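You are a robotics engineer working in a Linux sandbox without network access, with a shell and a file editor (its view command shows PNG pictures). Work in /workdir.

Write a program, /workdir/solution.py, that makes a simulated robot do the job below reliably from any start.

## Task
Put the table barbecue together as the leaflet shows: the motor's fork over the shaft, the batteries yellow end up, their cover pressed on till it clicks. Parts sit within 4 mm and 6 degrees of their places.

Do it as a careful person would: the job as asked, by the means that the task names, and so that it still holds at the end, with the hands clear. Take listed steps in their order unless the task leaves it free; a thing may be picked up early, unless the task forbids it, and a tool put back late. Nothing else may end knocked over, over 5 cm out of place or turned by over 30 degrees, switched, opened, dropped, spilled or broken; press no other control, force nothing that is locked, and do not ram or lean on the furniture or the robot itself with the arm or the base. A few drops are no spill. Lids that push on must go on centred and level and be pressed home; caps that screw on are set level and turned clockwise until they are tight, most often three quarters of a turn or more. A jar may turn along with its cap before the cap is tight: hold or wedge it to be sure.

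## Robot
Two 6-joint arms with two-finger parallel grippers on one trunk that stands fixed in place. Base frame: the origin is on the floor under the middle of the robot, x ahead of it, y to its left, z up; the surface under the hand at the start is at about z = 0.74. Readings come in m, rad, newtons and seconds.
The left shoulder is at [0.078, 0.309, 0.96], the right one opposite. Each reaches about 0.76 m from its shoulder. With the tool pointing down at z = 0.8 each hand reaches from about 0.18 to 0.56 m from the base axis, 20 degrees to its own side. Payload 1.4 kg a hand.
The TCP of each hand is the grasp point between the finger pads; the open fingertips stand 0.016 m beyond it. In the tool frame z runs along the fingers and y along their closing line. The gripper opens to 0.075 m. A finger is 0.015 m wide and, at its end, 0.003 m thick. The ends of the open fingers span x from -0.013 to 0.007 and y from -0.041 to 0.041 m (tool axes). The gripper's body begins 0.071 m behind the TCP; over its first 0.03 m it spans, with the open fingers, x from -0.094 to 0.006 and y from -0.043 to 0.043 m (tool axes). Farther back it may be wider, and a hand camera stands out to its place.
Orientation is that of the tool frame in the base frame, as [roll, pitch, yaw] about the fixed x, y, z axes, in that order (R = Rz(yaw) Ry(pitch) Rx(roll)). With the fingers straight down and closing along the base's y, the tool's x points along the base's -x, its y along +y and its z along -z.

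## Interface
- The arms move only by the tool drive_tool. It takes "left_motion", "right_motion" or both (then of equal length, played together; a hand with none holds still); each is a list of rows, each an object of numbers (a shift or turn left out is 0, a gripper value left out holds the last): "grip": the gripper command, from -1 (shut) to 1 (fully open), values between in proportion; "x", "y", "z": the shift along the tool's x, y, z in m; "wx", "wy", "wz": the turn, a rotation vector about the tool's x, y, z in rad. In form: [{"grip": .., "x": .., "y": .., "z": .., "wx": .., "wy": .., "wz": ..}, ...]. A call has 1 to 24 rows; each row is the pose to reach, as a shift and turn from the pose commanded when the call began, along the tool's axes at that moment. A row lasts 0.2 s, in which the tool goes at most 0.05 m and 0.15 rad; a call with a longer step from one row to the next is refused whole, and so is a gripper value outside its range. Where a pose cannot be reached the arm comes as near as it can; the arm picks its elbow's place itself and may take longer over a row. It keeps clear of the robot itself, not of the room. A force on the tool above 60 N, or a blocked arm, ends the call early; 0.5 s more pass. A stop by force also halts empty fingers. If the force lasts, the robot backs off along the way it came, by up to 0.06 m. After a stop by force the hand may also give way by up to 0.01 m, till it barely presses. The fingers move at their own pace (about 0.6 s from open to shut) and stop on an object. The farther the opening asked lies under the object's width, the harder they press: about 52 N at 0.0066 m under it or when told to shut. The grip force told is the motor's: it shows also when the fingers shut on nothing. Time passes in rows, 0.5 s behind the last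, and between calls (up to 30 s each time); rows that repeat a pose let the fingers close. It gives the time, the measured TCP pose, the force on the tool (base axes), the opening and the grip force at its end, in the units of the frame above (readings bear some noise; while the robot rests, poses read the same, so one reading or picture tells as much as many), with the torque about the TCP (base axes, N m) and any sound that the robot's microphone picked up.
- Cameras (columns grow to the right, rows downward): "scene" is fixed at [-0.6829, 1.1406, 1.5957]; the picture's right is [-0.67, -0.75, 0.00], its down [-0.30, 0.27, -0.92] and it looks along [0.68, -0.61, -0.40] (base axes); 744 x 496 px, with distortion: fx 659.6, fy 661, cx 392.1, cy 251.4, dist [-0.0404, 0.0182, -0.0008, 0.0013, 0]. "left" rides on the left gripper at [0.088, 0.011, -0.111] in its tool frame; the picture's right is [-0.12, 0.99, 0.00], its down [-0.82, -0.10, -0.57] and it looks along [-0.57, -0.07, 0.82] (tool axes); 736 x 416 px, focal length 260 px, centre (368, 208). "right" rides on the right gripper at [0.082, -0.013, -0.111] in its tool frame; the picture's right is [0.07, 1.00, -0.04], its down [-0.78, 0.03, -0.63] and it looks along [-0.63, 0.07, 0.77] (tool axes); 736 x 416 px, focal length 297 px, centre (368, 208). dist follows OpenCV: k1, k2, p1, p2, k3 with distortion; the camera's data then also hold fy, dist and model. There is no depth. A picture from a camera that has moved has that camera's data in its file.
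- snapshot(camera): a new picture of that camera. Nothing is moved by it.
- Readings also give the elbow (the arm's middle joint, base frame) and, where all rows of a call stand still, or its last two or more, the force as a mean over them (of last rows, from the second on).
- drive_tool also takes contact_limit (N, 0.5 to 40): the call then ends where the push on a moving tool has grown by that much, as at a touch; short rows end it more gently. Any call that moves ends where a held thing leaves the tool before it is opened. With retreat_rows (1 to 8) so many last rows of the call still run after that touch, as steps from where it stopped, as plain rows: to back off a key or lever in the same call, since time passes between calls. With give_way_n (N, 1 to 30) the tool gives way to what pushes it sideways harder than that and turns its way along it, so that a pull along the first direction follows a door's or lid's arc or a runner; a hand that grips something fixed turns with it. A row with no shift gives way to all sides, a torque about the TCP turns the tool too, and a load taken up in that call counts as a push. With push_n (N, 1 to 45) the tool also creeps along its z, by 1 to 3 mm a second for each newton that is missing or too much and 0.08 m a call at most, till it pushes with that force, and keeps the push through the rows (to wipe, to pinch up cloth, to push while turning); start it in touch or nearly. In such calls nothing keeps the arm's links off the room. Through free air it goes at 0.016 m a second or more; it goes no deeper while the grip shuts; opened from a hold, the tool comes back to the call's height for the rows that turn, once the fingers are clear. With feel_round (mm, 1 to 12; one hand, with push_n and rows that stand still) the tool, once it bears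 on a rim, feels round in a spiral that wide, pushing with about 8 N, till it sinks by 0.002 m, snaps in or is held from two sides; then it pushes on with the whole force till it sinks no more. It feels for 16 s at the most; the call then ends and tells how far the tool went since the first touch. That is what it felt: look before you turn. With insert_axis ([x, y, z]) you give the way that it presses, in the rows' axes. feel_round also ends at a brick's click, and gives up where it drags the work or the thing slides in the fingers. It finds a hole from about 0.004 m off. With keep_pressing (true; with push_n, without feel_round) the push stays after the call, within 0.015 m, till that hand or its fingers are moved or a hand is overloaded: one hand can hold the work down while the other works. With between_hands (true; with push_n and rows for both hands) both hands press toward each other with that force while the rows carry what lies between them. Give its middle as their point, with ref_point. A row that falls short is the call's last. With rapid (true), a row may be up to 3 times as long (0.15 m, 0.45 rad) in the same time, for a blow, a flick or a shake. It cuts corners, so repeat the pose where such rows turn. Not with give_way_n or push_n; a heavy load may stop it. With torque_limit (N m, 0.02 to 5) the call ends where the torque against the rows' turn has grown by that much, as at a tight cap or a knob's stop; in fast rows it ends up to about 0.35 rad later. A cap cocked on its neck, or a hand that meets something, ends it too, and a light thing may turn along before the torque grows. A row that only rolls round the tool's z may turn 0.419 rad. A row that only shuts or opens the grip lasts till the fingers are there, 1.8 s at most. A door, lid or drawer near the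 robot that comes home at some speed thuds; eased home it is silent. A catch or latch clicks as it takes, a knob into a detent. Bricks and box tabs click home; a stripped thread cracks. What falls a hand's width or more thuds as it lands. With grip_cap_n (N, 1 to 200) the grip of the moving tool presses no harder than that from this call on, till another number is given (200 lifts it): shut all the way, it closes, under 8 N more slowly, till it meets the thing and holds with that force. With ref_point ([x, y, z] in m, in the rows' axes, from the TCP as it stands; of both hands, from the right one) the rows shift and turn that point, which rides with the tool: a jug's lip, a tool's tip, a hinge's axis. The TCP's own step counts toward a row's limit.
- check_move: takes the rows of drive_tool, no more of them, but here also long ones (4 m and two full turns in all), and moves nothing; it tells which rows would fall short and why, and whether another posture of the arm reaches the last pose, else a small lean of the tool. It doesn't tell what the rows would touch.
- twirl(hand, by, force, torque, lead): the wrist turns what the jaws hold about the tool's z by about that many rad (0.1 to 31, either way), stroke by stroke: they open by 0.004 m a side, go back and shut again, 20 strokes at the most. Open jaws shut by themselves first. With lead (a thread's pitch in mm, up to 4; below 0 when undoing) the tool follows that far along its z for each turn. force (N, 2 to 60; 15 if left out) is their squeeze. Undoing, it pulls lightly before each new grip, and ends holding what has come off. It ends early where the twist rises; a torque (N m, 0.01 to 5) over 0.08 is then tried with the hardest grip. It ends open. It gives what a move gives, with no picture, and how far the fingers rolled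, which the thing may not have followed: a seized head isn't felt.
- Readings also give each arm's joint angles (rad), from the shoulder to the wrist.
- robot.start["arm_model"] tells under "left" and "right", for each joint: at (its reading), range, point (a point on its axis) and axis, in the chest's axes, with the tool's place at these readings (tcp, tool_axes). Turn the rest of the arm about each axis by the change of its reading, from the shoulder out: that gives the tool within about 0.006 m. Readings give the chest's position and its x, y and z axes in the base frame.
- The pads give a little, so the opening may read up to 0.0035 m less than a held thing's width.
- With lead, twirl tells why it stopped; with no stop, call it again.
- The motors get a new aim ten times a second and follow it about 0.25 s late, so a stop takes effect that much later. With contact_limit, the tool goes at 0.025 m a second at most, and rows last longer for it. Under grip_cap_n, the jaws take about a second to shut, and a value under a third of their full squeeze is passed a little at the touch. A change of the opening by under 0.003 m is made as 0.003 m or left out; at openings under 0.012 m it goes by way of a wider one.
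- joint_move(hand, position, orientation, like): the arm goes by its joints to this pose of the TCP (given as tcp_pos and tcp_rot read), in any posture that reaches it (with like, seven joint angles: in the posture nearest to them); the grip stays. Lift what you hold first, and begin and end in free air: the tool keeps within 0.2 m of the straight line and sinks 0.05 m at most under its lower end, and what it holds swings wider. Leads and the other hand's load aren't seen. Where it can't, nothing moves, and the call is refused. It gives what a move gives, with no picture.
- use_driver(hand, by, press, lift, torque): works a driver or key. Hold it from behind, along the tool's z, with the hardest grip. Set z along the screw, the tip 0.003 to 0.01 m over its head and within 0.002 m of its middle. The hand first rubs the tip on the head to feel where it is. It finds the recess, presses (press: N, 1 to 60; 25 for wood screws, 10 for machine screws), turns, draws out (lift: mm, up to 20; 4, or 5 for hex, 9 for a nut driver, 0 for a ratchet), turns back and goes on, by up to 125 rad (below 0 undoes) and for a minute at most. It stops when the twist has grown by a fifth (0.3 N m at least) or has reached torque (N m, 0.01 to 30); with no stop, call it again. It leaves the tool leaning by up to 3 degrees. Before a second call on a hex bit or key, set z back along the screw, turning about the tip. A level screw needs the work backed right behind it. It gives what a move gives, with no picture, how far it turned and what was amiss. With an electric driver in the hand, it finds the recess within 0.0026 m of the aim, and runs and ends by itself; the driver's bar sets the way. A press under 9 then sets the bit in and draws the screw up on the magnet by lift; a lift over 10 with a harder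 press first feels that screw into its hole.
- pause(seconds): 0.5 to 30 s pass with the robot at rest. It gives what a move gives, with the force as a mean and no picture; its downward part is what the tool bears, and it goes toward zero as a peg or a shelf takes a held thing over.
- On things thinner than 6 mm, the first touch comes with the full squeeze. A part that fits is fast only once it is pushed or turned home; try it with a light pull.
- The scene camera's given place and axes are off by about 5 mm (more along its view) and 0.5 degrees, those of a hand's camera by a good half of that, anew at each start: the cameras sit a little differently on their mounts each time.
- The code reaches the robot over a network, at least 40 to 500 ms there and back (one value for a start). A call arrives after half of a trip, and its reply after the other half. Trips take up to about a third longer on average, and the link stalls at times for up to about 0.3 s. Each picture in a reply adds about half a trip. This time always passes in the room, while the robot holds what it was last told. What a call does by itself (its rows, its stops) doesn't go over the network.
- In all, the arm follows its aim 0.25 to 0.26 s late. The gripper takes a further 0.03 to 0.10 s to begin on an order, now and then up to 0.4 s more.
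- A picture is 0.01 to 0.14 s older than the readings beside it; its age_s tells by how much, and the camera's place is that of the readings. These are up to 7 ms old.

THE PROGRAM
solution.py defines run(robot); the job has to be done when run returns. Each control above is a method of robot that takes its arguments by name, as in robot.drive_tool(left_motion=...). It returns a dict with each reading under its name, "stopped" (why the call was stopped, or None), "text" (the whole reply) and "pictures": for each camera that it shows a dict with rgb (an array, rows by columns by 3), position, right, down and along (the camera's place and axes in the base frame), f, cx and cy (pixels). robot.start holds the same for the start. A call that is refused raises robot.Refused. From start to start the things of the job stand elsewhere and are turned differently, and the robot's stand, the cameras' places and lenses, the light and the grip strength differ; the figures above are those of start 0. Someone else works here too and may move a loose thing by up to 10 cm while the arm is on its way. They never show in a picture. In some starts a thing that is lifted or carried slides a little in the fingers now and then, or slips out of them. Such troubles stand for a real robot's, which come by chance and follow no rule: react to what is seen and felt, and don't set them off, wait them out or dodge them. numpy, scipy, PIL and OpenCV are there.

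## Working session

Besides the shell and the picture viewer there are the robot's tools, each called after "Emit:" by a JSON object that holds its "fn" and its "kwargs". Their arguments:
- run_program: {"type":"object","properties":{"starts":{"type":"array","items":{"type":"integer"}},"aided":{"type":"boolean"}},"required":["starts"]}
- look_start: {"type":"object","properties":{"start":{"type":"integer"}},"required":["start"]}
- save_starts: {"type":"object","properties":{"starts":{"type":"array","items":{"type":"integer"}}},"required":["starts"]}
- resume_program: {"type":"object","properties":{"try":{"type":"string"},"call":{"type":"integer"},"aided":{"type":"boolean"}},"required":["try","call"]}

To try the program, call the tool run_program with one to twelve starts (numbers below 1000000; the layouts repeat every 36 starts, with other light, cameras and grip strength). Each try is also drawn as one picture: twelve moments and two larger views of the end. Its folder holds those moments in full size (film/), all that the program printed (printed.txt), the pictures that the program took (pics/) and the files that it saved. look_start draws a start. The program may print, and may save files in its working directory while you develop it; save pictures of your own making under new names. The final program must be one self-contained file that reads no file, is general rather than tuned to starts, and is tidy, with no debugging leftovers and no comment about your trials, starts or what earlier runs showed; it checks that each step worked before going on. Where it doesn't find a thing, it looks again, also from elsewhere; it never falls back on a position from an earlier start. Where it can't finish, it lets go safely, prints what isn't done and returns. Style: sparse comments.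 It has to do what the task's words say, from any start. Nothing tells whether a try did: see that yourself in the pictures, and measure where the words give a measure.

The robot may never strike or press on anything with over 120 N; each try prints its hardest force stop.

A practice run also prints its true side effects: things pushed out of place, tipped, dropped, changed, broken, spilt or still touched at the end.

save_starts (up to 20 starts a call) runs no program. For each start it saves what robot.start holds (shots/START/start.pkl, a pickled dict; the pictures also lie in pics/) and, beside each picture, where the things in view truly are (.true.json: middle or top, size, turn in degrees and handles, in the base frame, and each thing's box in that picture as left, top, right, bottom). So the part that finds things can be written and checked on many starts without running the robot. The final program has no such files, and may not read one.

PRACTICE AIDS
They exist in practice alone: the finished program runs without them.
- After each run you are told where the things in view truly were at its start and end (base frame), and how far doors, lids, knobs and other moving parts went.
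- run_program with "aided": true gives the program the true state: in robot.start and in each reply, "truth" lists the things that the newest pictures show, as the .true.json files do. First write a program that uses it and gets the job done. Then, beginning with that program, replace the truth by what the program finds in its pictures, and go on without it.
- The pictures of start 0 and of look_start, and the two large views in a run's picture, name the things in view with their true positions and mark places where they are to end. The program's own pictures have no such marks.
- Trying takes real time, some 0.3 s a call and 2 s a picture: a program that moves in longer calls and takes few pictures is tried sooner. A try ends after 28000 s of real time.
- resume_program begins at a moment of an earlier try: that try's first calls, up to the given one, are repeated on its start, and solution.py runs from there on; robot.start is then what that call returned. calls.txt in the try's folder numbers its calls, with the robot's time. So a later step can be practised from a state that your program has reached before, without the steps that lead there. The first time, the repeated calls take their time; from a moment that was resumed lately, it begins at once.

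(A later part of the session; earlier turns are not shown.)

View /workdir/runs/045_start319/film.png

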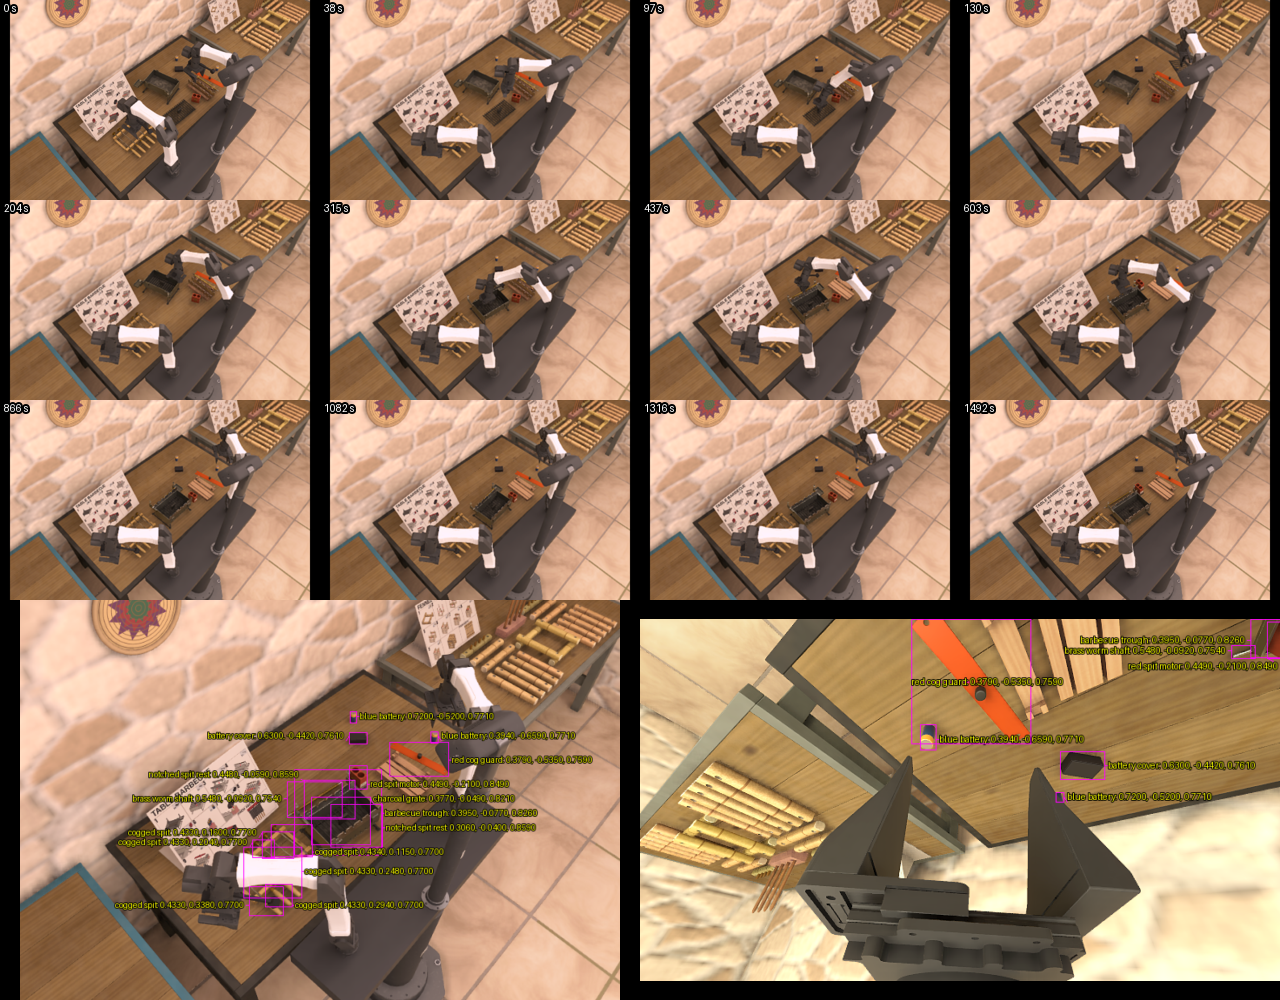

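```bash
cd /workdir; cat src/i_job.py
```

```text
from g_plan import *  # build: drop


# ---------------------------------------------------------------- handling the parts

CREEP = sigmas(0.4, 0.1, 0.4, 0.15, 0.8, 0.15)
OFFSETS = np.transpose(combinations(*[np.arange(-3.2, 3.3, 0.4) * MM] * 2))
ALL_BUT_GUARD = set(range(len(STEPS) - 1))
PATIENCE = 45


class Handler(Planner):
    """Takes, carries, drags and seats things, and checks each move."""

    def base(self, step):
        return self.all(MOTOR)[0] if STEPS[step][0] in (BATTERY, COVER) else self.trough

    def seat(self, step):
        base, seat = self.base(step), self.seat_on_trough(step)
        if base is not self.trough:
            seat = inv(self.seat_on_trough(self.parts.index(base))) @ seat
        return base.at @ seat

    def off_seat(self, step):
        off = twist_between(np.eye(4), inv(self.seat(step)) @ self.parts[step].at)
        return off * [1, 1, 1, STEPS[step][0] not in (SHAFT, SPIT), 1, STEPS[step][0] is not BATTERY]

    def in_seat(self, step):
        """Whether a part is in its seat, anywhere within the play that it has there."""
        off = np.abs(self.off_seat(step))
        off[:2] = (off[:2] - self.parts[step].kind.slack).clip(0)
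        return bool(norm(off[:3]) < 0.0033 and norm(off[3:]) < 6 * DEG)

    def approach(self, arm, thing, grip, opening, short=0, rise=0):
        """Brings the jaws to a pose on the thing, looking on the way."""
        planned = thing.at @ grip
        thing.tried.append(planned)
        self.park(self.other(arm))
        self.hover(arm, planned)
        for back in [0.03] * (3 if opening > WIDEST else 1) + [short]:
            view = self.look(arm)
            seen = self.track(view, thing)
            if seen is False:
                raise Lost(thing)
            if seen is None and len(thing.tried) < 6:
                thing.tried += [planned] * 2
                raise Trouble(f"the {thing.kind.name} is hidden from the {arm.side} hand")
            self.mind_twins([view], thing)
            change = twist_between(planned, thing.at @ grip)
            if norm(change[:3]) > 0.012 or norm(change[3:]) > 8 * DEG:
                thing.tried.pop()
                raise Lost(thing) if norm(change[:3]) > 0.02 else Trouble(f"the {thing.kind.name} has moved")
            if arm.solve(shift(z=np.array([0, rise])) @ thing.at @ grip)[1].min() < 0:
                raise Trouble(f"the {thing.kind.name} is out of the {arm.side} arm's reach")
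            if back > short:
                arm.jaws(opening)
            arm.trim()
            arm.move(self.stand_off(arm, thing.at @ grip, back, opening), 0.008)

    def grasp(self, arm, thing, hold):
        kind = thing.kind
        self.approach(arm, thing, self.grips(kind)[hold], self.opening(kind, hold), rise=self.lift(thing))
        blocked = norm(arm.miss[:3]) > 0.007
        if not blocked:
            try:
                arm.jaws(0)
            except Trouble:
                blocked = True
        print('  width', arm.width, 'miss', arm.miss / sigmas(1, 1, 1, 1, 1, 1))  # dev
        empty = arm.width < 0.001
        gripped = -0.0035 < arm.width - kind.holds.widths[hold] * self.scale < 0.002
        if blocked or empty or not gripped:
            arm.jaws(self.opening(kind, hold))
            arm.move(self.stand_off(arm, arm.at, 0.03, arm.width))
            raise Lost(thing) if empty else Trouble(f"the {kind.name} was not gripped well")

    def take(self, arm, thing, hold, like):
        kind, grip = thing.kind, self.grips(thing.kind)[hold]
        note(f'{kind.name.split()[-1]}:{arm.side[0]}{hold}@{kind.holds.rows[hold, 4]:.0f}')  # dev
        thing.local = thing.local @ kind.turns[like]
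        self.grasp(arm, thing, hold)
        offset = twist_between(np.eye(4), inv(arm.at) @ thing.at @ grip)
        print('  offset', offset / sigmas(1, 1, 1, 1, 1, 1))  # dev
        centred = nudged(np.eye(4), offset * [1, 0, 1, 0, 1, 0])
        lift = shift(z=self.lift(thing))
        thing.origins.append((thing.parent, thing.local))
        thing.attach(arm, arm.at @ centred @ inv(grip), sigmas(1.2, 0.6, 1.2, 0.6, 0.8, 0.6))
        arm.hold(thing)
        self.track_load(self.look(arm), thing, carried=False)
        arm.held_at, lifted = thing.local, lift @ thing.at
        arm.move(lift @ arm.aim, 0.008)
        self.watch(arm)
        if thing.at[2, 3] < lifted[2, 3] - 0.003:
            arm.trim()
            arm.move(self.within_reach(arm, shift(*(lifted - thing.at)[:3, 3]) @ arm.at), 0.004)

    def preview(self, arm, tool):
        """Looks at the trough from where a load that hides it is going to be held."""
        self.park(self.other(arm))
        self.travel(arm, self.within_reach(arm, shift(z=0.08) @ tool), 0.065)
        if not self.track(self.look(arm), self.trough):
            raise Lost(self.trough)

    def watch(self, arm, base=None):
        """Looks at how the load sits in the hand, and at what it is to go on. If that has been
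        found again twice and still does not show, it is the load that hides it."""
        view = self.look(arm)
        arm.held.loosen(CREEP)
        if base is not None and not self.track(view, base):
            base = self.trough if base.rides_on(self.trough) else base
            fit = self.fit(view, base)
            if fit.length > 150 and fit.score < base.kind.plain and arm.alarms < 2:
                arm.alarms += 1
                raise Lost(base)
        self.track_load(view, arm.held)

    def bring_over(self, arm, tool):
        """Goes to a pose by way of a height at which the load has room all round."""
        tools = shift(z=np.arange(6) * 0.01) @ tool
        angles, spare = arm.solve(tools)
        gaps = self.clearance(arm, angles, arm.width, self.load_of(arm))
        roomy = np.argmax(gaps.clip(0, 0.017).round(3) * (spare > 0.02))
        self.travel(arm, tools[roomy])
        if roomy:
            arm.trim()
            arm.move(tools[roomy], 0.004)
            arm.move(tools[0], 0.006)

    def lower(self, arm, place, start, end):
        """Lets the load down over a place until it bears; tells how high over it that is."""
        lag = 0
        for height in np.r_[np.arange(start - 0.002, end + 0.001, -0.004), end]:
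            arm.move(shift(z=height) @ place @ inv(arm.held.local), 0.003)
            print('  down', round(height / MM), arm.miss / sigmas(1, 1, 1, 1, 1, 1), arm.force)  # dev
            if arm.miss[2] > np.clip(lag + 0.0018, 0.0028, 0.006):
                break
            lag = arm.miss[2]
        return arm.held.at[2, 3] - place[2, 3]

    def leeway(self, arm, entry, attempt):
        """How high over its seat a load may bear and still count as in. Later on it need only be
        past the rim, and at last it may also have slid in the fingers unseen."""
        kind = arm.held.kind
        if kind is COVER:
            return 0.0032 if attempt < 2 else 0.0036
        caught = np.clip(entry - (0.003 if kind is SHAFT else 0.01), 0.004, 0.01)
        slid = min(entry - 0.003, LONGEST_SLIDE) - arm.slide if entry > 0.02 else 0
        return max([0.004, caught, slid][:attempt // 2 + 1])

    def insert(self, arm, base, seat, entry):
        """Lets the load into a seat on `base`. Where it lands on the rim, it is lifted and tried
        at the likeliest spot that is left."""
        thing, rim = arm.held, entry * self.scale
        stretch = np.maximum(thing.kind.slack / 0.0018, 1)
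        chances = np.exp(-0.5 * (norm(OFFSETS, axis=1) / 0.0013) ** 2)
        lip = 0.007 if thing.kind is COVER else rim

        def tool(aside, height):
            if not self.can_lay(arm, base.at @ seat, entry):
                raise Trouble(f"the {thing.kind.name}'s seat is out of reach")
            return self.within_reach(arm, base.at @ seat @ shift(*aside, height) @ inv(thing.local))

        def off():
            return twist_between(np.eye(4), inv(base.at @ seat) @ thing.at)

        self.bring_over(arm, tool((0, 0), rim + 0.02))
        for attempt in range(16):
            aside = OFFSETS[chances.argmax()] * stretch
            base.loosen(0.5 * RATTLED * (attempt > 0))
            for height in (0.012, 0.007, 0.003)[attempt > 0:]:
                if attempt % 2 == 0 and height > 0.003:
                    self.watch(arm, base)
                if attempt == 0 or height == 0.003:
                    arm.trim()
                arm.move(tool(aside, rim + height), 0.004)
                print('  over', aside / MM, off() / sigmas(1, 1, 1, 1, 1, 1), 'miss', arm.miss / sigmas(1, 1, 1, 1, 1, 1), arm.force)  # dev
            chances *= 1 - 0.8 * np.exp(-0.5 * (norm(OFFSETS - off()[:2] / stretch, axis=1) / 0.0006) ** 2)
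            height = self.lower(arm, base.at @ seat @ shift(*aside), rim, min(0, -arm.slide))
            if height < self.leeway(arm, entry, attempt):
                self.watch(arm, base)
                print('  lowered', (off() / sigmas(1, 1, 1, 1, 1, 1)).round(1))  # dev
                if off()[2] < self.leeway(arm, entry, attempt) and norm(off()[3:]) < 4 * DEG:
                    return
            note('x')  # dev
            rim = lip = max(lip, min(height, rim + 0.004, entry + LONGEST_SLIDE))
            arm.move(tool(aside, rim + 0.012), 0.008)
        raise Trouble(f"the {thing.kind.name} does not go into its seat")

    def centre(self, arm, step):
        """Shifts a load that has much play in its seat to the middle of it."""
        for _ in range(3):
            *aside, height = self.off_seat(step)[:3]
            if norm(aside * (arm.held.kind.slack > 0.002)) < 0.001:
                break
            note('c')  # dev
            arm.move(self.seat(step) @ shift(z=0.006) @ inv(arm.held.local), 0.003)
            arm.trim()
            self.lower(arm, self.seat(step), 0.005, min(height, 0.002))
            self.watch(arm, self.base(step))
            print('  centred', self.off_seat(step) / sigmas(1, 1, 1, 1, 1, 1))  # dev

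    def release(self, arm, thing, parent, place, deviations):
        """Opens the jaws a little and draws them away. The thing rests level with the place."""
        arm.held, thing.fallen = None, parent is self.table and place[2, 2] < 0.9
        thing.attach(parent, nudged(place, twist_between(place, thing.at) * (PUSHED > 0)), deviations)
        arm.jaws(arm.width + 0.008)
        self.withdraw(arm)

    def withdraw(self, arm):
        tool = arm.at
        arm.move(self.within_reach(arm, shift(z=0.028) @ tool), 0.008)
        self.hover(arm, tool)

    def suppose_seated(self, step):
        thing, slack = self.parts[step], self.parts[step].kind.slack
        off = self.off_seat(step)[:2].clip(-slack / 2, slack / 2)
        play = np.abs(self.seat_on_trough(step)[:2, :2]) @ slack / MM
        thing.attach(self.base(step), self.seat(step) @ shift(*off), sigmas(*(0.6 * play), 0.5, 0.4, 0.3, 0.6))

    def looks_seated(self, views, step):
        """Whether the pictures show a part in its seat; None if they cannot show it."""
        self.suppose_seated(step)
        for view in views:
            self.track(view, self.base(step))
        self.mind_jolt(views, self.parts[step])
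        seen = [self.observe(view, self.parts[step]) for view in views]
        print('  end', self.parts[step].kind.name, seen, (self.off_seat(step) / sigmas(1, 1, 1, 1, 1, 1)).round(1))  # dev
        if any(one is not None for one in seen):
            return any(seen) and self.in_seat(step)

    def check(self, views, step):
        """Makes sure that a part is in its seat; in doubt, by closer looks from more and more sides."""
        thing, closer = self.parts[step], []
        middle = apply(self.seat(step), thing.kind.shape.middle * self.scale)
        for sides in ((0.8, -0.8), (-1.6, 0, 1.6), ()):
            if self.looks_seated(views, step) is not False:
                break
            if not sides:
                self.done.discard(step)
                thing.fallen = True
                raise Lost(thing)
            note('?')  # dev
            self.suppose_seated(step)
            views = closer = closer + self.look_at(middle, 0.2, sides)
        if thing.kind is GRATE:
            self.mind_stray(step, 0.0018 if self.done == {step} else 0.003)

    def mind_stray(self, step, limit):
        """Has a part with much play seated anew if it lies too far from the middle of its seat."""
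        strayed = norm(self.off_seat(step)[:2] * (self.parts[step].kind.slack > 0.002))
        if (strayed > limit + 0.0007 * self.recentred.count(step) and self.docked
                and np.isfinite(self.plan_direct(step)[0])):
            note(f'stray{step}:{strayed / MM:.1f}')  # dev
            self.recentred.append(step)
            self.done.discard(step)

    def put(self, arm, step):
        thing, base = self.parts[step], self.base(step)
        self.insert(arm, base, inv(base.at) @ self.seat(step), thing.kind.entry)
        if thing.kind in (GRATE, SHAFT, SPIT):
            self.centre(arm, step)
        self.done.add(step)
        self.latched |= thing.kind is COVER and arm.clicked
        self.shaken |= thing.kind is MOTOR or self.done == ALL_BUT_GUARD or self.off_seat(step)[2] > 0.0045
        self.release(arm, thing, base, self.seat(step), JOLTED)
        self.check([self.look(arm)], step)
        thing.tried.clear()

    def put_back(self, arm):
        thing, (parent, local) = arm.held, arm.held.origins[-1]
        note('back')  # dev
        *aside, height = thing.at[:3, 3] - (parent.at @ local)[:3, 3]
        if norm(aside) < 0.005 and height < self.lift(thing) - 0.008:
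            self.lower(arm, parent.at @ local, height, 0)
        elif parent is self.table:
            return self.set_down(arm, parent.at @ local)
        else:
            self.insert(arm, parent, local, thing.kind.entry if parent.rides_on(self.trough) else thing.kind.lift)
        self.release(arm, thing, parent, parent.at @ local, JOLTED)

    def set_down(self, arm, spot):
        thing, height = arm.held, arm.held.kind.lift + 0.002
        if not self.can_lay(arm, spot, height):
            spot = self.plan_spot(arm, spot, thing.kind.lies[:1])
        if spot is None:
            raise Trouble(f"there is no place for the {thing.kind.name}")
        self.travel(arm, self.within_reach(arm, shift(z=height + 0.006) @ spot @ inv(thing.local)))
        self.watch(arm)
        arm.trim()
        self.lower(arm, spot, height, -0.001)
        self.release(arm, thing, self.table, spot, STANDING)
        if self.track(self.look(arm), thing) is False:
            raise Lost(thing)

    def let_go(self, arm):
        """Lays the load on the table nearby, any way up, or else on the place that it came from."""
        kind, (parent, local) = arm.held.kind, arm.held.origins[0]
        lies = kind.lies + [shift(z=-kind.shape.low[2])]
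        self.set_down(arm, self.plan_spot(arm, arm.held.at, lies, otherwise=parent.at @ local))

    def press(self, step):
        """Presses on a seated part with the fingertips, ever harder, till it clicks."""
        cost, arm, touch = self.plan_press(step)
        self.presses += 1
        if not np.isfinite(cost):
            raise Trouble("no hand can press on the cover")
        self.approach(arm, self.trough, touch, 0.024, 0.008)
        start, arm.clicked = arm.at, False
        for force in (6, 14, 22, 28, 34, 40, 45, 45):
            arm.push(force)
            print('  press', force, twist_between(start, arm.at) / sigmas(1, 1, 1, 1, 1, 1), arm.force, tru('cover', 'trough'))  # dev
            if arm.clicked or start[2, 3] - arm.at[2, 3] > 0.02:
                break
        self.latched, self.shaken = arm.clicked, True
        note(f'press{force}{"!" if arm.clicked else "?"}')  # dev
        arm.move(start, 0.003)
        self.withdraw(arm)
        self.check([self.look(arm)], step)

    def pull(self, thing):
        """Slides a part into reach under a fingertip, and tells whether there was a way to."""
        plan = self.plan_pull(thing)
        if plan is None:
            return False
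        arm, tool, way = plan
        note(f'pull{thing.kind.name}{arm.joints_for(tool)[0].round(1)}{way.round(3)}')  # dev
        touch, thing.pulls = inv(thing.at) @ tool, thing.pulls + 1
        self.approach(arm, thing, inv(thing.at) @ shift(z=0.008) @ tool, WIDEST)
        arm.trim()
        pressed = shift(z=-0.006) @ thing.at @ touch
        arm.move(pressed, 0.003)
        print('  pressed', arm.miss / sigmas(1, 1, 1, 1, 1, 1), arm.force)  # dev
        thing.attach(self.table, shift(*way) @ thing.at, STANDING + PUSHED * [0.7, 0.7, 0, 0, 0, 3])
        arm.move(shift(*way) @ pressed, 0.005)
        print('  pulled', arm.miss / sigmas(1, 1, 1, 1, 1, 1), arm.force)  # dev
        self.withdraw(arm)
        view = self.look(arm)
        self.mind_slide(view, thing, np.linspace(-way / 8, -way, 8), 60)
        if not self.track(view, thing):
            raise Lost(thing)
        return True

    def drag(self, path):
        """Slides the trough along a way as far as one grip takes it; tells whether to its end."""
        plan = self.plan_trough_grip(path)
        if plan is None:
            raise Trouble("no hand can move the trough")
        arm, hold, reach = plan
        note(f'drag:{arm.side[0]}{reach}/{len(path)}>{yaw_of(path[-1]) / DEG:.0f}')  # dev
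        self.grasp(arm, self.trough, hold)
        offset, self.shaken = inv(self.trough.at) @ arm.at, bool(self.done)
        self.trough.attach(arm, self.trough.at, STANDING)
        try:
            arm.follow(arm.solve(path[:reach] @ offset)[0], pace=0.2)
            self.trough.tried.clear()
            arm.move(arm.at, 0.004)
        finally:
            self.release(arm, self.trough, self.table, path[reach - 1], STANDING + PUSHED / 2)
        if not self.track(self.look(arm), self.trough):
            raise Lost(self.trough)
        return reach == len(path)


# ---------------------------------------------------------------- the job

COVERED_BY = {GRATE: SPIT, REST: SPIT, SHAFT: BATTERY, MOTOR: BATTERY, BATTERY: COVER, SPIT: GUARD}
COVER_STEP = [kind for kind, _, _ in STEPS].index(COVER)


class Job(Handler):
    def __init__(self, robot):
        super().__init__(robot)
        self.done, self.missing, self.errands, self.recentred = set(), [], [], []
        self.arrived = self.docked = self.shaken = self.latched = False
        self.presses = 0

    def take_stock(self):
        self.survey()
        self.trough, self.parts = self.all(TROUGH)[0], []
        for kind, _, _ in STEPS:
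            self.parts.append(next(thing for thing in self.all(kind) if thing not in self.parts))
        self.mark_table()

    def carry(self, arm, step, hold, like, errand):
        """Takes up a part. What is to be done with it is tried in turn till the hand is free."""
        self.errands = [errand, self.put_back, self.put_back]
        self.done.discard(step)
        self.take(arm, self.parts[step], hold, like)

    def move_aside(self, step, keep_off=()):
        plan = self.plan_shift(step, keep_off)
        if plan is not None:
            arm, hold, like, spot = plan
            note('aside')  # dev
            self.carry(arm, step, hold, like, partial(self.set_down, spot=spot))
        return plan is not None

    def bring_trough(self, step):
        """Works toward a place for the trough where the hands reach all its seats, and tells
        whether there was anything to do."""
        path, barring = self.plan_drag([k for k in range(step, len(STEPS) if step else 1)
                                        if k not in self.done], DRAG_COST * (1 + 2 * self.arrived))
        if barring:
            swept = [(TROUGH.shape, stand @ pose(np.eye(3) * self.scale)) for stand in path]
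            if not self.move_aside(self.parts.index(barring[0]), swept):
                raise Trouble(f"the {barring[0].kind.name} is in the trough's way")
        elif len(path) > 1:
            self.arrived = self.drag(path) and step > 0
        else:
            self.docked = step > 0
        return bool(barring) or len(path) > 1

    def review(self):
        """Checks the parts that are in place and can still be reached."""
        views = self.look_at(apply(self.trough.body[1], TROUGH.shape.middle), 0.26)
        if not sum(bool(self.track(view, self.trough)) for view in views):
            raise Lost(self.trough)
        placed = [STEPS[step][0] for step in self.done]
        for step in sorted(self.done):
            if COVERED_BY.get(STEPS[step][0]) not in placed:
                self.check(views, step)
        if self.done == ALL_BUT_GUARD:
            self.check_cogs()
        self.shaken = False

    def check_cogs(self):
        """Looks closely along the shaft, where it shows best whether each cog sits over it."""
        shaft = self.all(SHAFT)[0].at
        views = [self.look_at(shaft[:3, 3] + self.trough.at[:3, :3] @ [x, 0, 0.02], 0.15, [0], yaw_of(shaft))[0]
                 for x in (0.045, -0.02)]
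        for view in views:
            self.track(view, self.trough)
        for step in [step for step in self.done if STEPS[step][0] is SPIT]:
            self.mind_hub(views, self.parts[step], self.off_seat(step)[0])
            print('  cog', self.off_seat(step) / sigmas(1, 1, 1, 1, 1, 1))  # dev
            self.mind_stray(step, 0.0025)

    def look_again(self, thing):
        """Looks whether a thing and its neighbours are still where they were."""
        views = self.look_at(thing.at[:3, 3], 0.26)
        for other in self.things:
            if other.parent is self.table and norm(other.at[:3, 3] - thing.at[:3, 3]) < 0.15:
                seen = [self.track(view, other) for view in views]
                if False in seen and not any(seen):
                    raise Lost(other)

    def take_easiest(self, step):
        """Gives a step that one of the like parts which is easiest to take."""
        open_steps = [k for k in range(len(STEPS)) if STEPS[k][0] is STEPS[step][0] and k not in self.done]
        other = min(open_steps, key=lambda k: self.taking(self.parts[k]) + 0.5 * (k != step))
        self.parts[step], self.parts[other] = self.parts[other], self.parts[step]

    def advance(self, step):
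        """Does the next thing that a step needs."""
        thing = self.parts[step]
        easiest = min(self.seat_costs(arm, step).min() for arm in self.arms)
        remote = easiest > HOPELESS_COST if self.docked else step or easiest > DRAG_COST
        if remote and self.bring_trough(step):
            return
        if self.shaken:
            return self.review()
        if thing.kind is SHAFT and step + 1 in self.done and self.move_aside(step + 1):
            return
        if thing.kind is BATTERY:
            self.take_easiest(step)
            thing = self.parts[step]
        unsteady = thing.kind in (BATTERY, MOTOR) or thing.at[2, 2] < 0.9
        if self.taking(thing) > (HOPELESS_COST + 2 if unsteady else PULL_COST) + thing.pulls and self.pull(thing):
            return
        cost, arm, hold, like = self.plan_direct(step)
        print(' cost', round(cost, 1), round(easiest, 1))  # dev
        regrip = REGRIP_COST + RESCUE * thing.fallen if thing.parent is self.table else 2 * HOPELESS_COST
        if cost > easiest + regrip and self.move_aside(step):
            return
        if not np.isfinite(cost):
            if easiest < HOPELESS_COST and self.pull(thing) or self.bring_trough(step):
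                return
            self.look_again(thing)
            raise Trouble(f"no hand can bring the {thing.kind.name} to its seat")
        if thing.kind in (GRATE, GUARD) and not thing.rides_on(self.trough):
            self.preview(arm, self.seat(step) @ self.grips(thing.kind)[hold])
        self.carry(arm, step, hold, like, partial(self.put, step=step))

    def recover(self, thing):
        """Finds a thing again. It may have gone with what it rests on, or fallen."""
        base = thing.parent
        if isinstance(base, Thing) and not thing.fallen:
            views = self.look_at(apply(base.body[1], base.kind.shape.middle), 0.32)
            if not sum(bool(self.track(view, base)) for view in views):
                return self.recover(base)
            if False not in [self.track(view, thing) for view in views]:
                return
            thing.fallen = True
        steps = [step for step, part in enumerate(self.parts) if part.rides_on(thing) and thing.fallen]
        self.done -= set(steps)
        likely = [thing.at] + [self.seat(step) for step in steps[:1]]
        self.search(thing, likely + [parent.at @ local for parent, local in thing.origins[-1:]])
        if steps and self.in_seat(steps[0]):
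            self.suppose_seated(steps[0])
            self.done, thing.fallen = self.done | set(steps), False
        self.shaken |= bool(self.done) and (bool(steps) or thing is self.trough)
        self.docked &= thing is not self.trough

    def act(self):
        """Does the one thing that is most urgent, and tells whether there was any."""
        busy = [arm for arm in self.arms if arm.held]
        if self.missing:
            self.recover(self.missing[-1])
            self.missing.pop()
        elif busy:
            self.park(self.other(busy[0]))
            self.errands[0](busy[0])
        elif COVER_STEP in self.done and not self.latched and self.presses < 3:
            self.press(COVER_STEP)
        elif len(self.done) < len(STEPS):
            self.advance(min(set(range(len(STEPS))) - self.done))
        else:
            return False
        return True

    def take_in(self, trouble):
        """Takes note of what has gone wrong."""
        note(f'[{trouble} #{len(LOG)}]')  # dev
        if not isinstance(trouble, Lost):
            self.errands = self.errands[1:] or [self.let_go]
            return
        thing = trouble.thing
        if thing.parent in self.arms:
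            thing.parent.held, thing.fallen = None, True
            thing.attach(self.table, shift(z=self.level - thing.at[2, 3]) @ thing.at, JOLTED)
        self.missing.append(thing)

    def work(self):
        self.take_stock()
        most, idle = 0, 0
        while idle < PATIENCE:
            try:
                if not self.act():
                    return
            except Trouble as trouble:
                idle += 10 if self.missing and not isinstance(trouble, Lost) else 2
                self.take_in(trouble)
            most, idle = max(most, len(self.done)), 0 if len(self.done) > most else idle + 1
        raise Trouble("the job makes no headway")

    def wind_up(self):
        """Frees the hands, draws them back, and says what is left undone."""
        for arm in sorted(self.arms, key=lambda one: bool(one.held)):
            for chore in [self.let_go] * bool(arm.held) + [self.park]:
                try:
                    chore(arm)
                except Trouble as trouble:
                    print(f"While clearing up: {trouble}.")
        left = [kind.name for step, (kind, _, _) in enumerate(STEPS) if step not in self.done]
        left += ["the cover's click"] * (not self.latched)
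        print(f"Not done: {', '.join(left)}." if left else "The barbecue is put together.")


def run(robot):
    job = Job(robot)
    try:
        job.work()
    except Trouble as trouble:
        print(f"Stopped: {trouble}.")
    job.wind_up()
```

```bash
cd /workdir; head -5 runs/045_start319/calls.txt; grep -n -i -E "stop|thud|click|force" runs/045_start319/calls.txt | head -30; ls runs/045_start319/pics | sed -n '1,6p;200,206p'; cat dev/v.sh; cat dev/c.py | head -30
```

```text
1 0.1 s snapshot
2 0.3 s snapshot
3 2.8 s drive_tool
4 3.6 s joint_move
5 6.0 s drive_tool
000_left.json
000_left.png
000_right.json
000_right.png
000_scene.json
000_scene.png
389_right.png
391_right.json
391_right.png
394_right.json
394_right.png
396_right.json
396_right.png
#!/bin/bash
# v.sh RUN from-pattern nlines : folded log from a pattern on
awk -v P="$2" 'index($0,P){s=1} s' /workdir/runs/$1/out.txt | awk '/^ +fit/{k=$4 $5; sub(/ scale.*/,""); gsub(/ +/," "); if(k!=last&&p)print p; p=$0;last=k;next} /slide/{next} {if(p)print p; p=""; gsub(/ +/," "); print substr($0,1,'${W:-130}')}' | grep -v "${X:-^$}" | head -n ${3:-30}
import pickle,sys,glob
D=pickle.load(open(sorted(glob.glob(f'/workdir/runs/*{sys.argv[1]}/log.pkl'))[-1],'rb')); s=sys.argv[2]
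for i in range(int(sys.argv[3]),min(len(D['log']),int(sys.argv[4]))):
    n,k,r=D['log'][i]
    if n!='snapshot': print(i,n[:5],len(k.get(s+'_motion',[])),r.get('clock'),*[r.get(s+x) for x in('_tcp_pos','_tcp_rot','_gripper_width','_contact_force')])
```

```bash
cd /workdir; cat src/g_plan.py
```

```text
from f_find import *  # build: drop


# ---------------------------------------------------------------- planning

REGRIP_COST, DRAG_COST, PULL_COST, HOPELESS_COST = 2.5, 2.0, 4.6, 9.0


class Planner(Finder):
    """Chooses grips, places to set parts down, and where the trough has to stand."""

    def grips(self, kind):
        holds = kind.holds
        return pose(holds.axes, holds.points * self.scale - PAD * holds.axes[..., 2])

    def opening(self, kind, hold):
        width = kind.holds.widths[hold] * self.scale
        return np.clip(WIDEST, width + 0.009, width + 2 * kind.play)

    def lift(self, thing):
        """How far a part has to be raised to come free."""
        kind = thing.kind
        return 0.008 + (kind.entry if thing.rides_on(self.trough) or thing.fallen else kind.lift)

    def seat_on_trough(self, step):
        _, place, yaw = STEPS[step]
        return pose(rz(yaw * DEG), np.multiply(place, MM * self.scale))

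    def riders(self):
        """The trough and all that is on it."""
        return [thing for thing in self.things if thing.rides_on(self.trough)]

    # grips

    def strain(self, arm, tools, rise, rough=False):
        """What it costs to come near the arm's limits at the poses and `rise` above them."""
        solve = arm.joints_for if rough else arm.solve
        spare = np.minimum(solve(tools)[1], solve(shift(z=rise) @ tools)[1]) - 0.03 * rough
        return np.where(spare > 0.025, 8 * (0.25 - spare).clip(0), np.inf)

    def pick_costs(self, arm, thing, at=None, ignore=()):
        """For each hold, the cost of taking the thing by it, and the best of its like turns."""
        kind, real = thing.kind, at is None
        tools = (thing.at if real else at) @ kind.turns[:, None] @ self.grips(kind)
        distinct, first, back = np.unique(tools.reshape(-1, 16).round(5) + 0, True, True, axis=0)
        distinct = distinct.reshape(-1, 4, 4)
        lift = self.lift(thing) if real else 0.018
        costs = self.strain(arm, distinct, lift)
        for tool in thing.tried * real:
            costs += 2 * np.exp(-norm(twist_between(tool, distinct) * np.repeat([50, 4], 3), axis=1) ** 2)
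        holds = first % tools.shape[1]
        widths = kind.holds.widths[holds] * self.scale
        for width in np.unique(widths[np.isfinite(costs)]):
            some = np.isfinite(costs) & (widths == width)
            there = distinct[some]
            angles = arm.solve(np.array([there, there @ shift(z=-0.04), shift(z=lift) @ there]))[0]
            gaps = self.clearance(arm, angles, self.opening(kind, holds[some][0]),
                                  ignore=ignore if real else [thing]).min(0)
            if real:
                shut = self.clearance(arm, angles[0], width + 0.004, ignore=[thing, *ignore])
                gaps = np.minimum(gaps, shut + 0.001)
            tight = 500 * max(0, width + 0.009 - WIDEST)
            costs[some] += tight + np.where(gaps > 0.002, 100 * (0.004 - gaps).clip(0), np.inf)
        costs = costs[back].reshape(tools.shape[:2]) + kind.turn_costs[:, None]
        return costs.min(0), costs.argmin(0)

    def taking(self, thing):
        return min((self.pick_costs(arm, thing)[0] + thing.kind.holds.costs).min() for arm in self.arms)

    def room_costs(self, arm, step):
        """For each hold, the cost of its own, and none but if the hand has room at the seat."""
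        kind, size = STEPS[step][0], pose(np.eye(3) * self.scale)
        bodies = [self.trough.body] + [(STEPS[k][0].shape, self.trough.at @ self.seat_on_trough(k) @ size)
                                       for k in range(step)]
        tools = self.trough.at @ self.seat_on_trough(step) @ self.grips(kind)
        costs = kind.holds.costs.copy()
        for width in np.unique(kind.holds.widths):
            some, balls = kind.holds.widths == width, arm.hand_balls(width * self.scale + 0.004)
            radii = balls[:, 3] + 0.005 * (balls[:, 3] > 0.008)
            gaps = self.gap(apply(tools[some], balls[:, :3]), radii, bodies)
            costs[some] += np.where(gaps > -0.003, 500 * (0.001 - gaps).clip(0), np.inf)
        return costs

    def seat_costs(self, arm, step):
        kind = STEPS[step][0]
        tools = self.trough.at @ self.seat_on_trough(step) @ self.grips(kind)
        costs = self.room_costs(arm, step) + self.strain(arm, tools, kind.entry + 0.02)
        some = np.isfinite(costs)
        if some.any():
            gaps = self.clearance(arm, arm.solve(tools[some])[0], 0.03,
                                  ignore=self.riders() + [self.parts[step]])
            costs[some] += np.where(gaps > 0.008, 0, np.inf)
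        return costs

    def plan_direct(self, step):
        """The cheapest arm, hold and like turn that bring a step's part to its seat in one go."""
        plans = []
        for arm in self.arms:
            costs, turns = self.pick_costs(arm, self.parts[step])
            costs += self.seat_costs(arm, step)
            plans.append((costs.min(), arm, costs.argmin(), turns[costs.argmin()]))
        return min(plans, key=lambda plan: plan[0])

    # the table from above

    def free_map(self, bodies, above=0.0):
        """Each cell's distance from the bodies' parts that stand higher than `above`."""
        free = np.ones(MAP_SIZE, np.uint8)
        for shape, placement in bodies:
            for hull in shape.hulls:
                corners = apply(placement, hull)
                if corners[:, 2].max() > self.level + above:
                    patch(free, corners, 0)
        return cv2.distanceTransform(free, cv2.DIST_L2, 5).clip(0, 100) * CELL

    def mark_table(self):
        """The table is trusted only as far as things stand on it."""
        area = np.zeros(MAP_SIZE, np.uint8)
        patch(area, np.concatenate([apply(thing.body[1], thing.kind.shape.corners)
                                    for thing in self.things if thing.parent is self.table]), 1)
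        self.inland = cv2.distanceTransform(area, cv2.DIST_L2, 5) * CELL

    def free_spots(self, thing, lie, keep_off=()):
        """Poses on the table where the thing has room, and a cost for tight ones."""
        period = thing.kind.period if abs(lie[2, 2]) > 0.9 else 2 * np.pi
        x, y, yaw = combinations(np.arange(0.2, 0.72, 0.025), np.arange(-0.75, 0.5, 0.025),
                                 np.arange(0, period - DEG, 30 * DEG))
        spots = pose(rz(yaw), np.c_[x, y, 0 * x + self.level])
        bodies = [t.body for t in self.things if t is not thing] + list(keep_off)
        outline = footprint(apply(lie, thing.kind.shape.probes) * self.scale)
        room = least_on(self.free_map(bodies), spots, outline)
        good = (room > 0.018) & (least_on(self.inland, spots, outline) > 0.003)
        return spots[good] @ self.lying(lie), 40 * (0.045 - room[good]).clip(0)

    def can_lay(self, arm, place, rise):
        """Whether the arm, with its load as it now sits in the hand, reaches a place and has room."""
        angles, spare = arm.solve(shift(z=np.array([0, rise])) @ place @ inv(arm.held.local))
        return spare.min() > -0.03 and self.clearance(arm, angles[0], arm.width) > -0.005

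    def plan_spot(self, arm, near, lies, otherwise=None):
        """The spot of the table, nearest to a pose, that has room for the load and the hand."""
        thing = arm.held
        spots = np.concatenate([self.free_spots(thing, lie)[0] for lie in lies])
        spots = (spots[:, None] @ thing.kind.few_turns).reshape(-1, 4, 4)
        tools = spots @ inv(thing.local)
        costs = (self.strain(arm, tools, 0.03, rough=True)
                 + norm(twist_between(near, spots) * [10, 10, 10, 3, 3, 0.5], axis=1))
        best = np.argsort(costs)[:1500]
        gaps = self.clearance(arm, arm.solve(tools[best])[0], arm.width + 0.008)
        costs = costs[best] + np.where(gaps > 0, 300 * (0.01 - gaps).clip(0), np.inf)
        return spots[best[costs.argmin()]] if np.isfinite(costs).any() else otherwise

    def stopovers(self, thing, picks, seats, keep_off):
        """Batches of spots to set a part down at, with their costs: first those from which it may
        go straight on, and for a fallen part then roomy ones, to turn it over in."""
        kind, grips = thing.kind, self.grips(thing.kind)
        spots, crowded = self.free_spots(thing, kind.lies[0], keep_off)

        def cheapest(arm, costs):
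            holds = [k for k in np.lexsort((costs, ~kind.holds.usual)) if np.isfinite(costs[k])][:40]
            tools = (kind.few_turns[:, None] @ grips[holds]).reshape(-1, 4, 4)
            return (self.strain(arm, spots[:, None] @ tools, 0.02, rough=True)
                    + np.resize(costs[holds], len(tools))).min(1, initial=np.inf)

        rough = (np.minimum(*map(cheapest, self.arms, picks + kind.holds.costs))
                 + np.minimum(*map(cheapest, self.arms, seats))
                 + crowded + norm(spots[:, :3, 3] - thing.at[:3, 3], axis=1))
        order = np.argsort(rough)[:min(60, np.isfinite(rough).sum())]
        for first in range(0, len(order), 10):
            yield [(spots[k], crowded[k]) for k in order[first:first + 10]]
        roomy = []
        for lie, arm, out in product(kind.lies * int(thing.fallen), self.arms, (0.36, 0.48)):
            spots, crowded = self.free_spots(thing, lie, keep_off)
            order = np.argsort(crowded + 5 * np.abs(norm((spots[:, :3, 3] - arm.foot)[:, :2], axis=1) - out)
                               + np.abs(spots[:, 1, 3]))
            firsts = np.unique(spots[order, :3, :3].round(3) + 0, True, axis=0)[1]
            roomy += [(spots[k], crowded[k]) for k in order[firsts]]
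        if roomy:
            yield roomy

    def plan_shift(self, step, keep_off=()):
        """Where to set a step's part down on the cheapest way to its seat: arm, hold, turn, spot."""
        thing, kind = self.parts[step], STEPS[step][0]
        picks, likes = np.swapaxes([self.pick_costs(arm, thing) for arm in self.arms], 0, 1)
        seats = np.array([kind.holds.costs if keep_off else self.seat_costs(arm, step) for arm in self.arms])
        for batch in self.stopovers(thing, picks, seats, keep_off):
            spots, crowded = zip(*batch)
            there, turns = np.moveaxis([[self.pick_costs(arm, thing, spot) for arm in self.arms]
                                        for spot in spots], 2, 0)
            to_go = seats
            for _ in range(1 + 3 * thing.fallen):
                onward = (there + to_go).min((1, 2)) + crowded + REGRIP_COST
                costs = there + kind.holds.costs + onward[:, None, None]
                to_go = np.minimum(seats, costs.min(0))
            if np.isfinite(costs + picks).any():
                best = spot, side, hold = np.unravel_index((costs + picks).argmin(), costs.shape)
                return self.arms[side], hold, int(likes[side, hold]), spots[spot] @ kind.turns[int(turns[best])]
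        return None

    def plan_press(self, step):
        """An arm, and where its fingertips go on the top of a seated part, in the trough's axes."""
        heading, pitch = combinations(np.arange(0, 360, 15) * DEG, np.arange(0, 25, 5) * DEG)
        touches = (self.seat_on_trough(step) @ shift(z=STEPS[step][0].shape.high[2] * self.scale)
                   @ pose(rz(heading) @ ry(-pitch) @ DOWN) @ shift(z=-0.015))
        tools, plans = self.trough.at @ touches, []
        for arm in self.arms:
            gaps = self.clearance(arm, arm.solve(tools)[0], 0.024, ignore=[self.parts[step]])
            costs = (self.strain(arm, tools, 0.03) + 8 * pitch + np.abs(np.sin(heading))
                     + np.where(gaps > 0.002, 0, np.inf))
            plans.append((costs.min(), arm, touches[costs.argmin()]))
        return min(plans, key=lambda plan: plan[0])

    def plan_pull(self, thing):
        """How to draw a far part nearer under a fingertip, which is best hooked over its far
        edge: the arm, its pose and the way."""
        shape, placement = thing.body
        corners = apply(placement, shape.corners)
        top = np.r_[apply(placement, shape.middle)[:2], corners[:, 2].max()]
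        arm = min(self.arms, key=lambda one: norm(top - one.foot))
        if thing.parent is not self.table or norm(top - arm.foot) < 0.57:
            return None
        radial = np.arctan2(*(top - arm.foot)[1::-1])
        line = top + np.outer(np.arange(60) * MM, rz(radial)[:, 0])
        edge = (shape.depth(apply(inv(placement), line[:50] - 0.002 * UP)) > 0).sum()
        heading, pitch, roll, out = combinations(radial + np.arange(-30, 31, 10) * DEG, np.arange(30, 81, 5) * DEG,
                                                 np.array([-90, -60, -30, 30, 60, 90]) * DEG, (4, edge + 2, edge + 8))
        axes = rz(heading) @ ry(-pitch) @ DOWN @ rz(roll)
        tips = finger_sections()[0] * MM + [0, WIDEST / 2, 0]
        tips = np.r_[tips, tips * [1, -1, 1]] @ axes.mT
        low = tips[..., 2:] < tips[..., 2:].min(1, keepdims=True) + MM
        tools = pose(axes, line[out.astype(int)] - (tips * low).sum(1) / low.sum(1))

        def costs(tools):
            gaps = self.clearance(arm, arm.solve(tools)[0], WIDEST, ignore=[thing])
            return self.strain(arm, shift(z=-0.006) @ tools, 0.02) + np.where(gaps > 0.009, 0, np.inf)

        first = (costs(tools) + 4 * tools[:, 2, 2] + 3 * np.abs(np.cos(roll))
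                 + 3 * (out < edge) + (out < edge + 8))
        tools, first = tools[np.isfinite(first)], first[np.isfinite(first)]
        room = self.free_map([t.body for t in self.things if t is not thing])
        outline, plans = footprint(corners - top), []
        for angle in radial + np.arange(-60, 61, 20) * DEG if len(tools) else ():
            ways, worst = np.outer(np.arange(11) * -0.015, rz(angle)[:, 0]), 0
            gaps = least_on(room, pose(position=top + ways), outline)
            for way, gap in zip(ways[1:], gaps[1:]):
                worst = np.maximum(worst, first + costs(shift(*way) @ tools))
                if gap < min(0.02, gaps[0] - 0.003) or np.isinf(worst).all():
                    break
                if norm(way) > 0.02:
                    taking = self.pick_costs(arm, thing, shift(*way) @ thing.at)[0] + thing.kind.holds.costs
                    cost = worst.min() + min(taking.min(), HOPELESS_COST) + 10 * norm(top + way - arm.foot)
                    plans.append((cost + 6 * norm(way), arm, tools[worst.argmin()], way))
        return min(plans, key=lambda plan: plan[0])[1:] if plans else None

    # the trough's place

    def stand_costs(self, stands, steps, rough):
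        """For each pose of the trough, what the steps would cost. The first has to be possible."""
        total = np.zeros(len(stands))
        for step, holds in steps:
            kind, alive = STEPS[step][0], np.isfinite(total)
            best = np.full(alive.sum(), np.inf if step == steps[0][0] else HOPELESS_COST)
            for arm, costs in zip(self.arms, holds):
                for hold in np.nonzero(np.isfinite(costs) & kind.holds.usual)[0]:
                    open_to = best > costs[hold]
                    if open_to.any():
                        tools = stands[alive][open_to] @ (self.seat_on_trough(step) @ self.grips(kind)[hold])
                        cost = costs[hold] + self.strain(arm, tools, kind.entry + 0.025, rough)
                        rear = apply(tools, [arm.mount[:3, 3], (-0.08, 0, -0.08)])
                        cost[rear[..., 0].min(1) < 0.19] = np.inf
                        best[open_to] = np.minimum(best[open_to], cost)
            total[alive] += best
            total[total > total.min() + 16] = np.inf
        return total

    def overhang_costs(self, stands, things):
        """What it costs that the finished barbecue would come near tall things or the robot."""
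        outline = footprint(np.concatenate([apply(self.seat_on_trough(step), kind.shape.probes * self.scale)
                                            for step, (kind, _, _) in enumerate(STEPS)]), 0.02)
        room = self.free_map([thing.body for thing in things] + [(TRUNK, np.eye(4))], 0.11)
        return 400 * (0.04 - least_on(room, stands, outline)).clip(0)

    def rehearse(self, stand, steps):
        """What the steps would cost with the trough at one pose, minding all that is in the way."""
        before, total = [(thing.parent, thing.local) for thing in self.things], 0
        self.trough.local = inv(self.table.at) @ stand
        for step in steps:
            thing = self.parts[step]
            picks = np.array([self.pick_costs(arm, thing)[0] for arm in self.arms])
            seats = np.array([self.seat_costs(arm, step) for arm in self.arms])
            regrip = REGRIP_COST if thing.parent is self.table else np.inf
            total += min((picks + seats).min(), min(picks.min() + regrip, 2 * HOPELESS_COST)
                         + min(seats.min(), 2 * HOPELESS_COST)) * (1 + (step == steps[0]))
            thing.parent, thing.local = self.trough, self.seat_on_trough(step)
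        for thing, (parent, local) in zip(self.things, before):
            thing.parent, thing.local = parent, local
        return total

    def plan_drag(self, steps, reluctance):
        """The trough's way to the best place for the steps, and the small parts that bar it."""
        here, riders = self.trough.at, self.riders()
        grid = [here[0, 3] + np.arange(-30, 8) * 0.018, here[1, 3] + np.arange(-14, 15) * 0.018,
                yaw_of(here) + np.arange(-20, 21) * 9 * DEG]
        x, y, yaw = combinations(*grid)
        number = np.arange(len(x)).reshape([len(g) for g in grid])
        stands, start = pose(rz(yaw), np.c_[x, y, 0 * x + here[2, 3]]), number[30, 14, 20]

        outline = footprint(np.concatenate([apply(inv(here) @ t.body[1], t.kind.shape.probes)
                                            for t in riders] + [TROUGH_FLOOR * self.scale]))
        tiers = np.array([0, 0.036, 0.053, 0.075])
        tier = np.searchsorted(tiers, outline[:, 2] - 0.005).clip(1) - 1
        near = np.nonzero((least_on(self.inland, stands, outline[tier == 0]) > 0.012)
                          | (norm(stands[:, :3, 3] - here[:3, 3], axis=1) < 0.04)
                          & (np.abs(yaw - yaw[start]) < 10 * DEG))[0]

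        def gaps(things, tiers):
            least, bodies = np.zeros(len(stands)), [thing.body for thing in things]
            least[near] = np.min([least_on(self.free_map(bodies, above), stands[near], outline[tier == k])
                                  for k, above in enumerate(tiers)], 0)
            return least

        rest = [t for t in self.things if t not in riders and t.rides_on(self.table)]
        small = [t for t in rest if t.kind in (MOTOR, BATTERY, COVER)]
        groups = [[t for t in rest if t not in small]] + [[t] for t in small]
        passing = np.array([gaps(group, tiers) for group in groups])
        beside = np.array([gaps([t for t in group if t in self.parts], 0 * tiers) for group in groups])
        crowded = 60 * (0.03 - beside).clip(0) + 4 * (beside < 0.005)
        crowded[0] /= 4

        moves = np.array([m for m in product((-1, 0, 1), repeat=3) if any(m)])
        inner = np.intersect1d(number[1:-1, 1:-1, 1:-1], near)
        tails = np.repeat(inner, len(moves))
        heads = tails + np.tile(moves @ number.strides // number.itemsize, len(inner))
        lengths = np.tile(norm(moves * [0.018, 0.018, 0.025], axis=1), len(inner))
        ways = []
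        for stays in product((True, False), repeat=len(small)):
            stays = np.array([True, *stays])
            gap = passing[stays].min(0)
            free = gap[heads] > min(0.009, gap[start] - 0.002)
            weights = lengths * (2 + 500 * (0.025 - gap[heads]).clip(0))
            graph = csr_matrix((weights[free], (tails[free], heads[free])), (len(x), len(x)))
            cost, before = dijkstra(graph, indices=start, return_predecessors=True)
            cost += reluctance * (cost > 0) + REGRIP_COST * (~stays).sum() + crowded[stays].sum(0)
            ways.append((cost, before, [t for t, stay in zip(small, stays[1:]) if not stay]))

        holds = []
        for step in steps:
            regrip = REGRIP_COST if self.parts[step].parent is self.table else np.inf
            holds.append((step, [self.room_costs(arm, step) + np.minimum(
                self.pick_costs(arm, self.parts[step], ignore=riders)[0], regrip) for arm in self.arms]))
        way = np.min([cost for cost, _, _ in ways], 0)
        goals = np.nonzero(np.isfinite(way))[0]
        way[goals] += self.overhang_costs(stands[goals], rest) * (steps != [0])
        for rough in (True, False):
            total = way[goals] + self.stand_costs(stands[goals], holds, rough)
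            goals = goals[np.argsort(total)[:min(200, np.isfinite(total).sum())]]
        trials = [start]
        for goal in goals:
            apart = norm(twist_between(stands[goal], stands[trials]) * np.repeat([1, 0.12], 3), axis=1)
            if len(trials) < 10 and apart.min() > 0.005 * len(trials):
                trials.append(goal)
        path = [min(trials, key=lambda goal: way[goal] + self.rehearse(stands[goal], steps))]
        _, before, barring = min(ways, key=lambda one: one[0][path[0]])
        while path[-1] != start:
            path.append(before[path[-1]])
        corners = np.c_[x, y, yaw][path[::-1]]
        corners[1:-1] = (corners[:-2] + 2 * corners[1:-1] + corners[2:]) / 4
        return pose(rz(corners[:, 2]), np.insert(corners[:, :2], 2, here[2, 3], 1)), barring

    def plan_trough_grip(self, path):
        """The arm and hold that take the trough farthest along its way."""
        grips, riders, plans = self.grips(TROUGH), self.riders(), []
        for arm in self.arms:
            costs = self.pick_costs(arm, self.trough)[0] + TROUGH.holds.costs
            for hold in np.nonzero(np.isfinite(costs))[0]:
                angles, spare = arm.solve(path @ grips[hold])
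                free = (spare > 0.025) & (self.clearance(arm, angles, 0.02, ignore=riders) > 0.012)
                reach = np.cumprod(free).sum()
                while 1 < reach < len(path) and spare[reach - 1] < 0.12:
                    reach -= 1
                cost = costs[hold] + 4 * (0.25 - spare[reach - 1]).clip(0)
                plans.append((cost - 0.6 * reach - 3 * (reach == len(path)), arm, hold, reach))
        plans = [plan for plan in plans if plan[3] > 1]
        return min(plans, key=lambda plan: plan[0])[1:] if plans else None
```

```bash
cd /workdir; awk '{t=$2; d=t-p; if(d>12) printf "%s@%d(+%d) ", $1,t,d; p=t}' runs/045_start319/calls.txt; echo; ls runs/045_start319/pics/*.png | xargs -n1 basename | sed 's/.png//; s/_right/r/; s/_left/l/; s/_scene/s/' | tr '\n' ' '
```

```text
34@84(+34) 93@204(+33) 109@267(+33) 385@680(+32) 433@800(+33) 453@865(+33) 473@931(+33) 493@997(+33) 522@1081(+33) 552@1169(+34) 576@1248(+34) 597@1315(+33) 
000l 000r 000s 001l 002r 009l 012l 014l 017l 019l 022l 027r 030r 032r 035r 037r 040r 041s 045r 048r 051r 055r 057r 062r 068l 071l 073l 077r 080r 101r 106r 112r 115r 118r 131r 135r 137r 140r 144r 147r 149r 152r 154r 175r 180r 182r 185r 189r 191r 194r 196r 207r 212r 215r 217r 221r 224r 227r 229r 232r 234r 245r 250r 252r 256r 259r 261r 265r 267r 280r 286r 291r 294r 297r 300r 303r 306r 308r 313r 315r 319r 328r 330r 334r 337r 339r 343r 345r 356r 363r 368r 371r 373r 376r 378r 380r 382r 384r 387r 389r 391r 394r 396r 398r 400r 403r 406r 409r 411r 415r 424r 429l 432l 441l 445r 447r 451r 454r 462r 464r 466r 468r 470r 472r 475r 478l 482l 491l 494r 496r 500l 503l 512l 515r 517r 521l 524l 533l 536r 538r 542l 545l 554l 557r 559r 562r 565r 572l 575l 584l 588r 590r 593r 596r 603l 606l 615l 619r 621r 624r 628l 631l 640l 644r 646r 650l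 653l 662l 665r 667r 670r 673r 676r 678r 683r 685r 698r 705r 708r 713r 716r 718r 720r 722r 725r 728r 731r 733r 737r 739r 746r 751r 755r 757r 759r 761r 763r 765r 767r 
```

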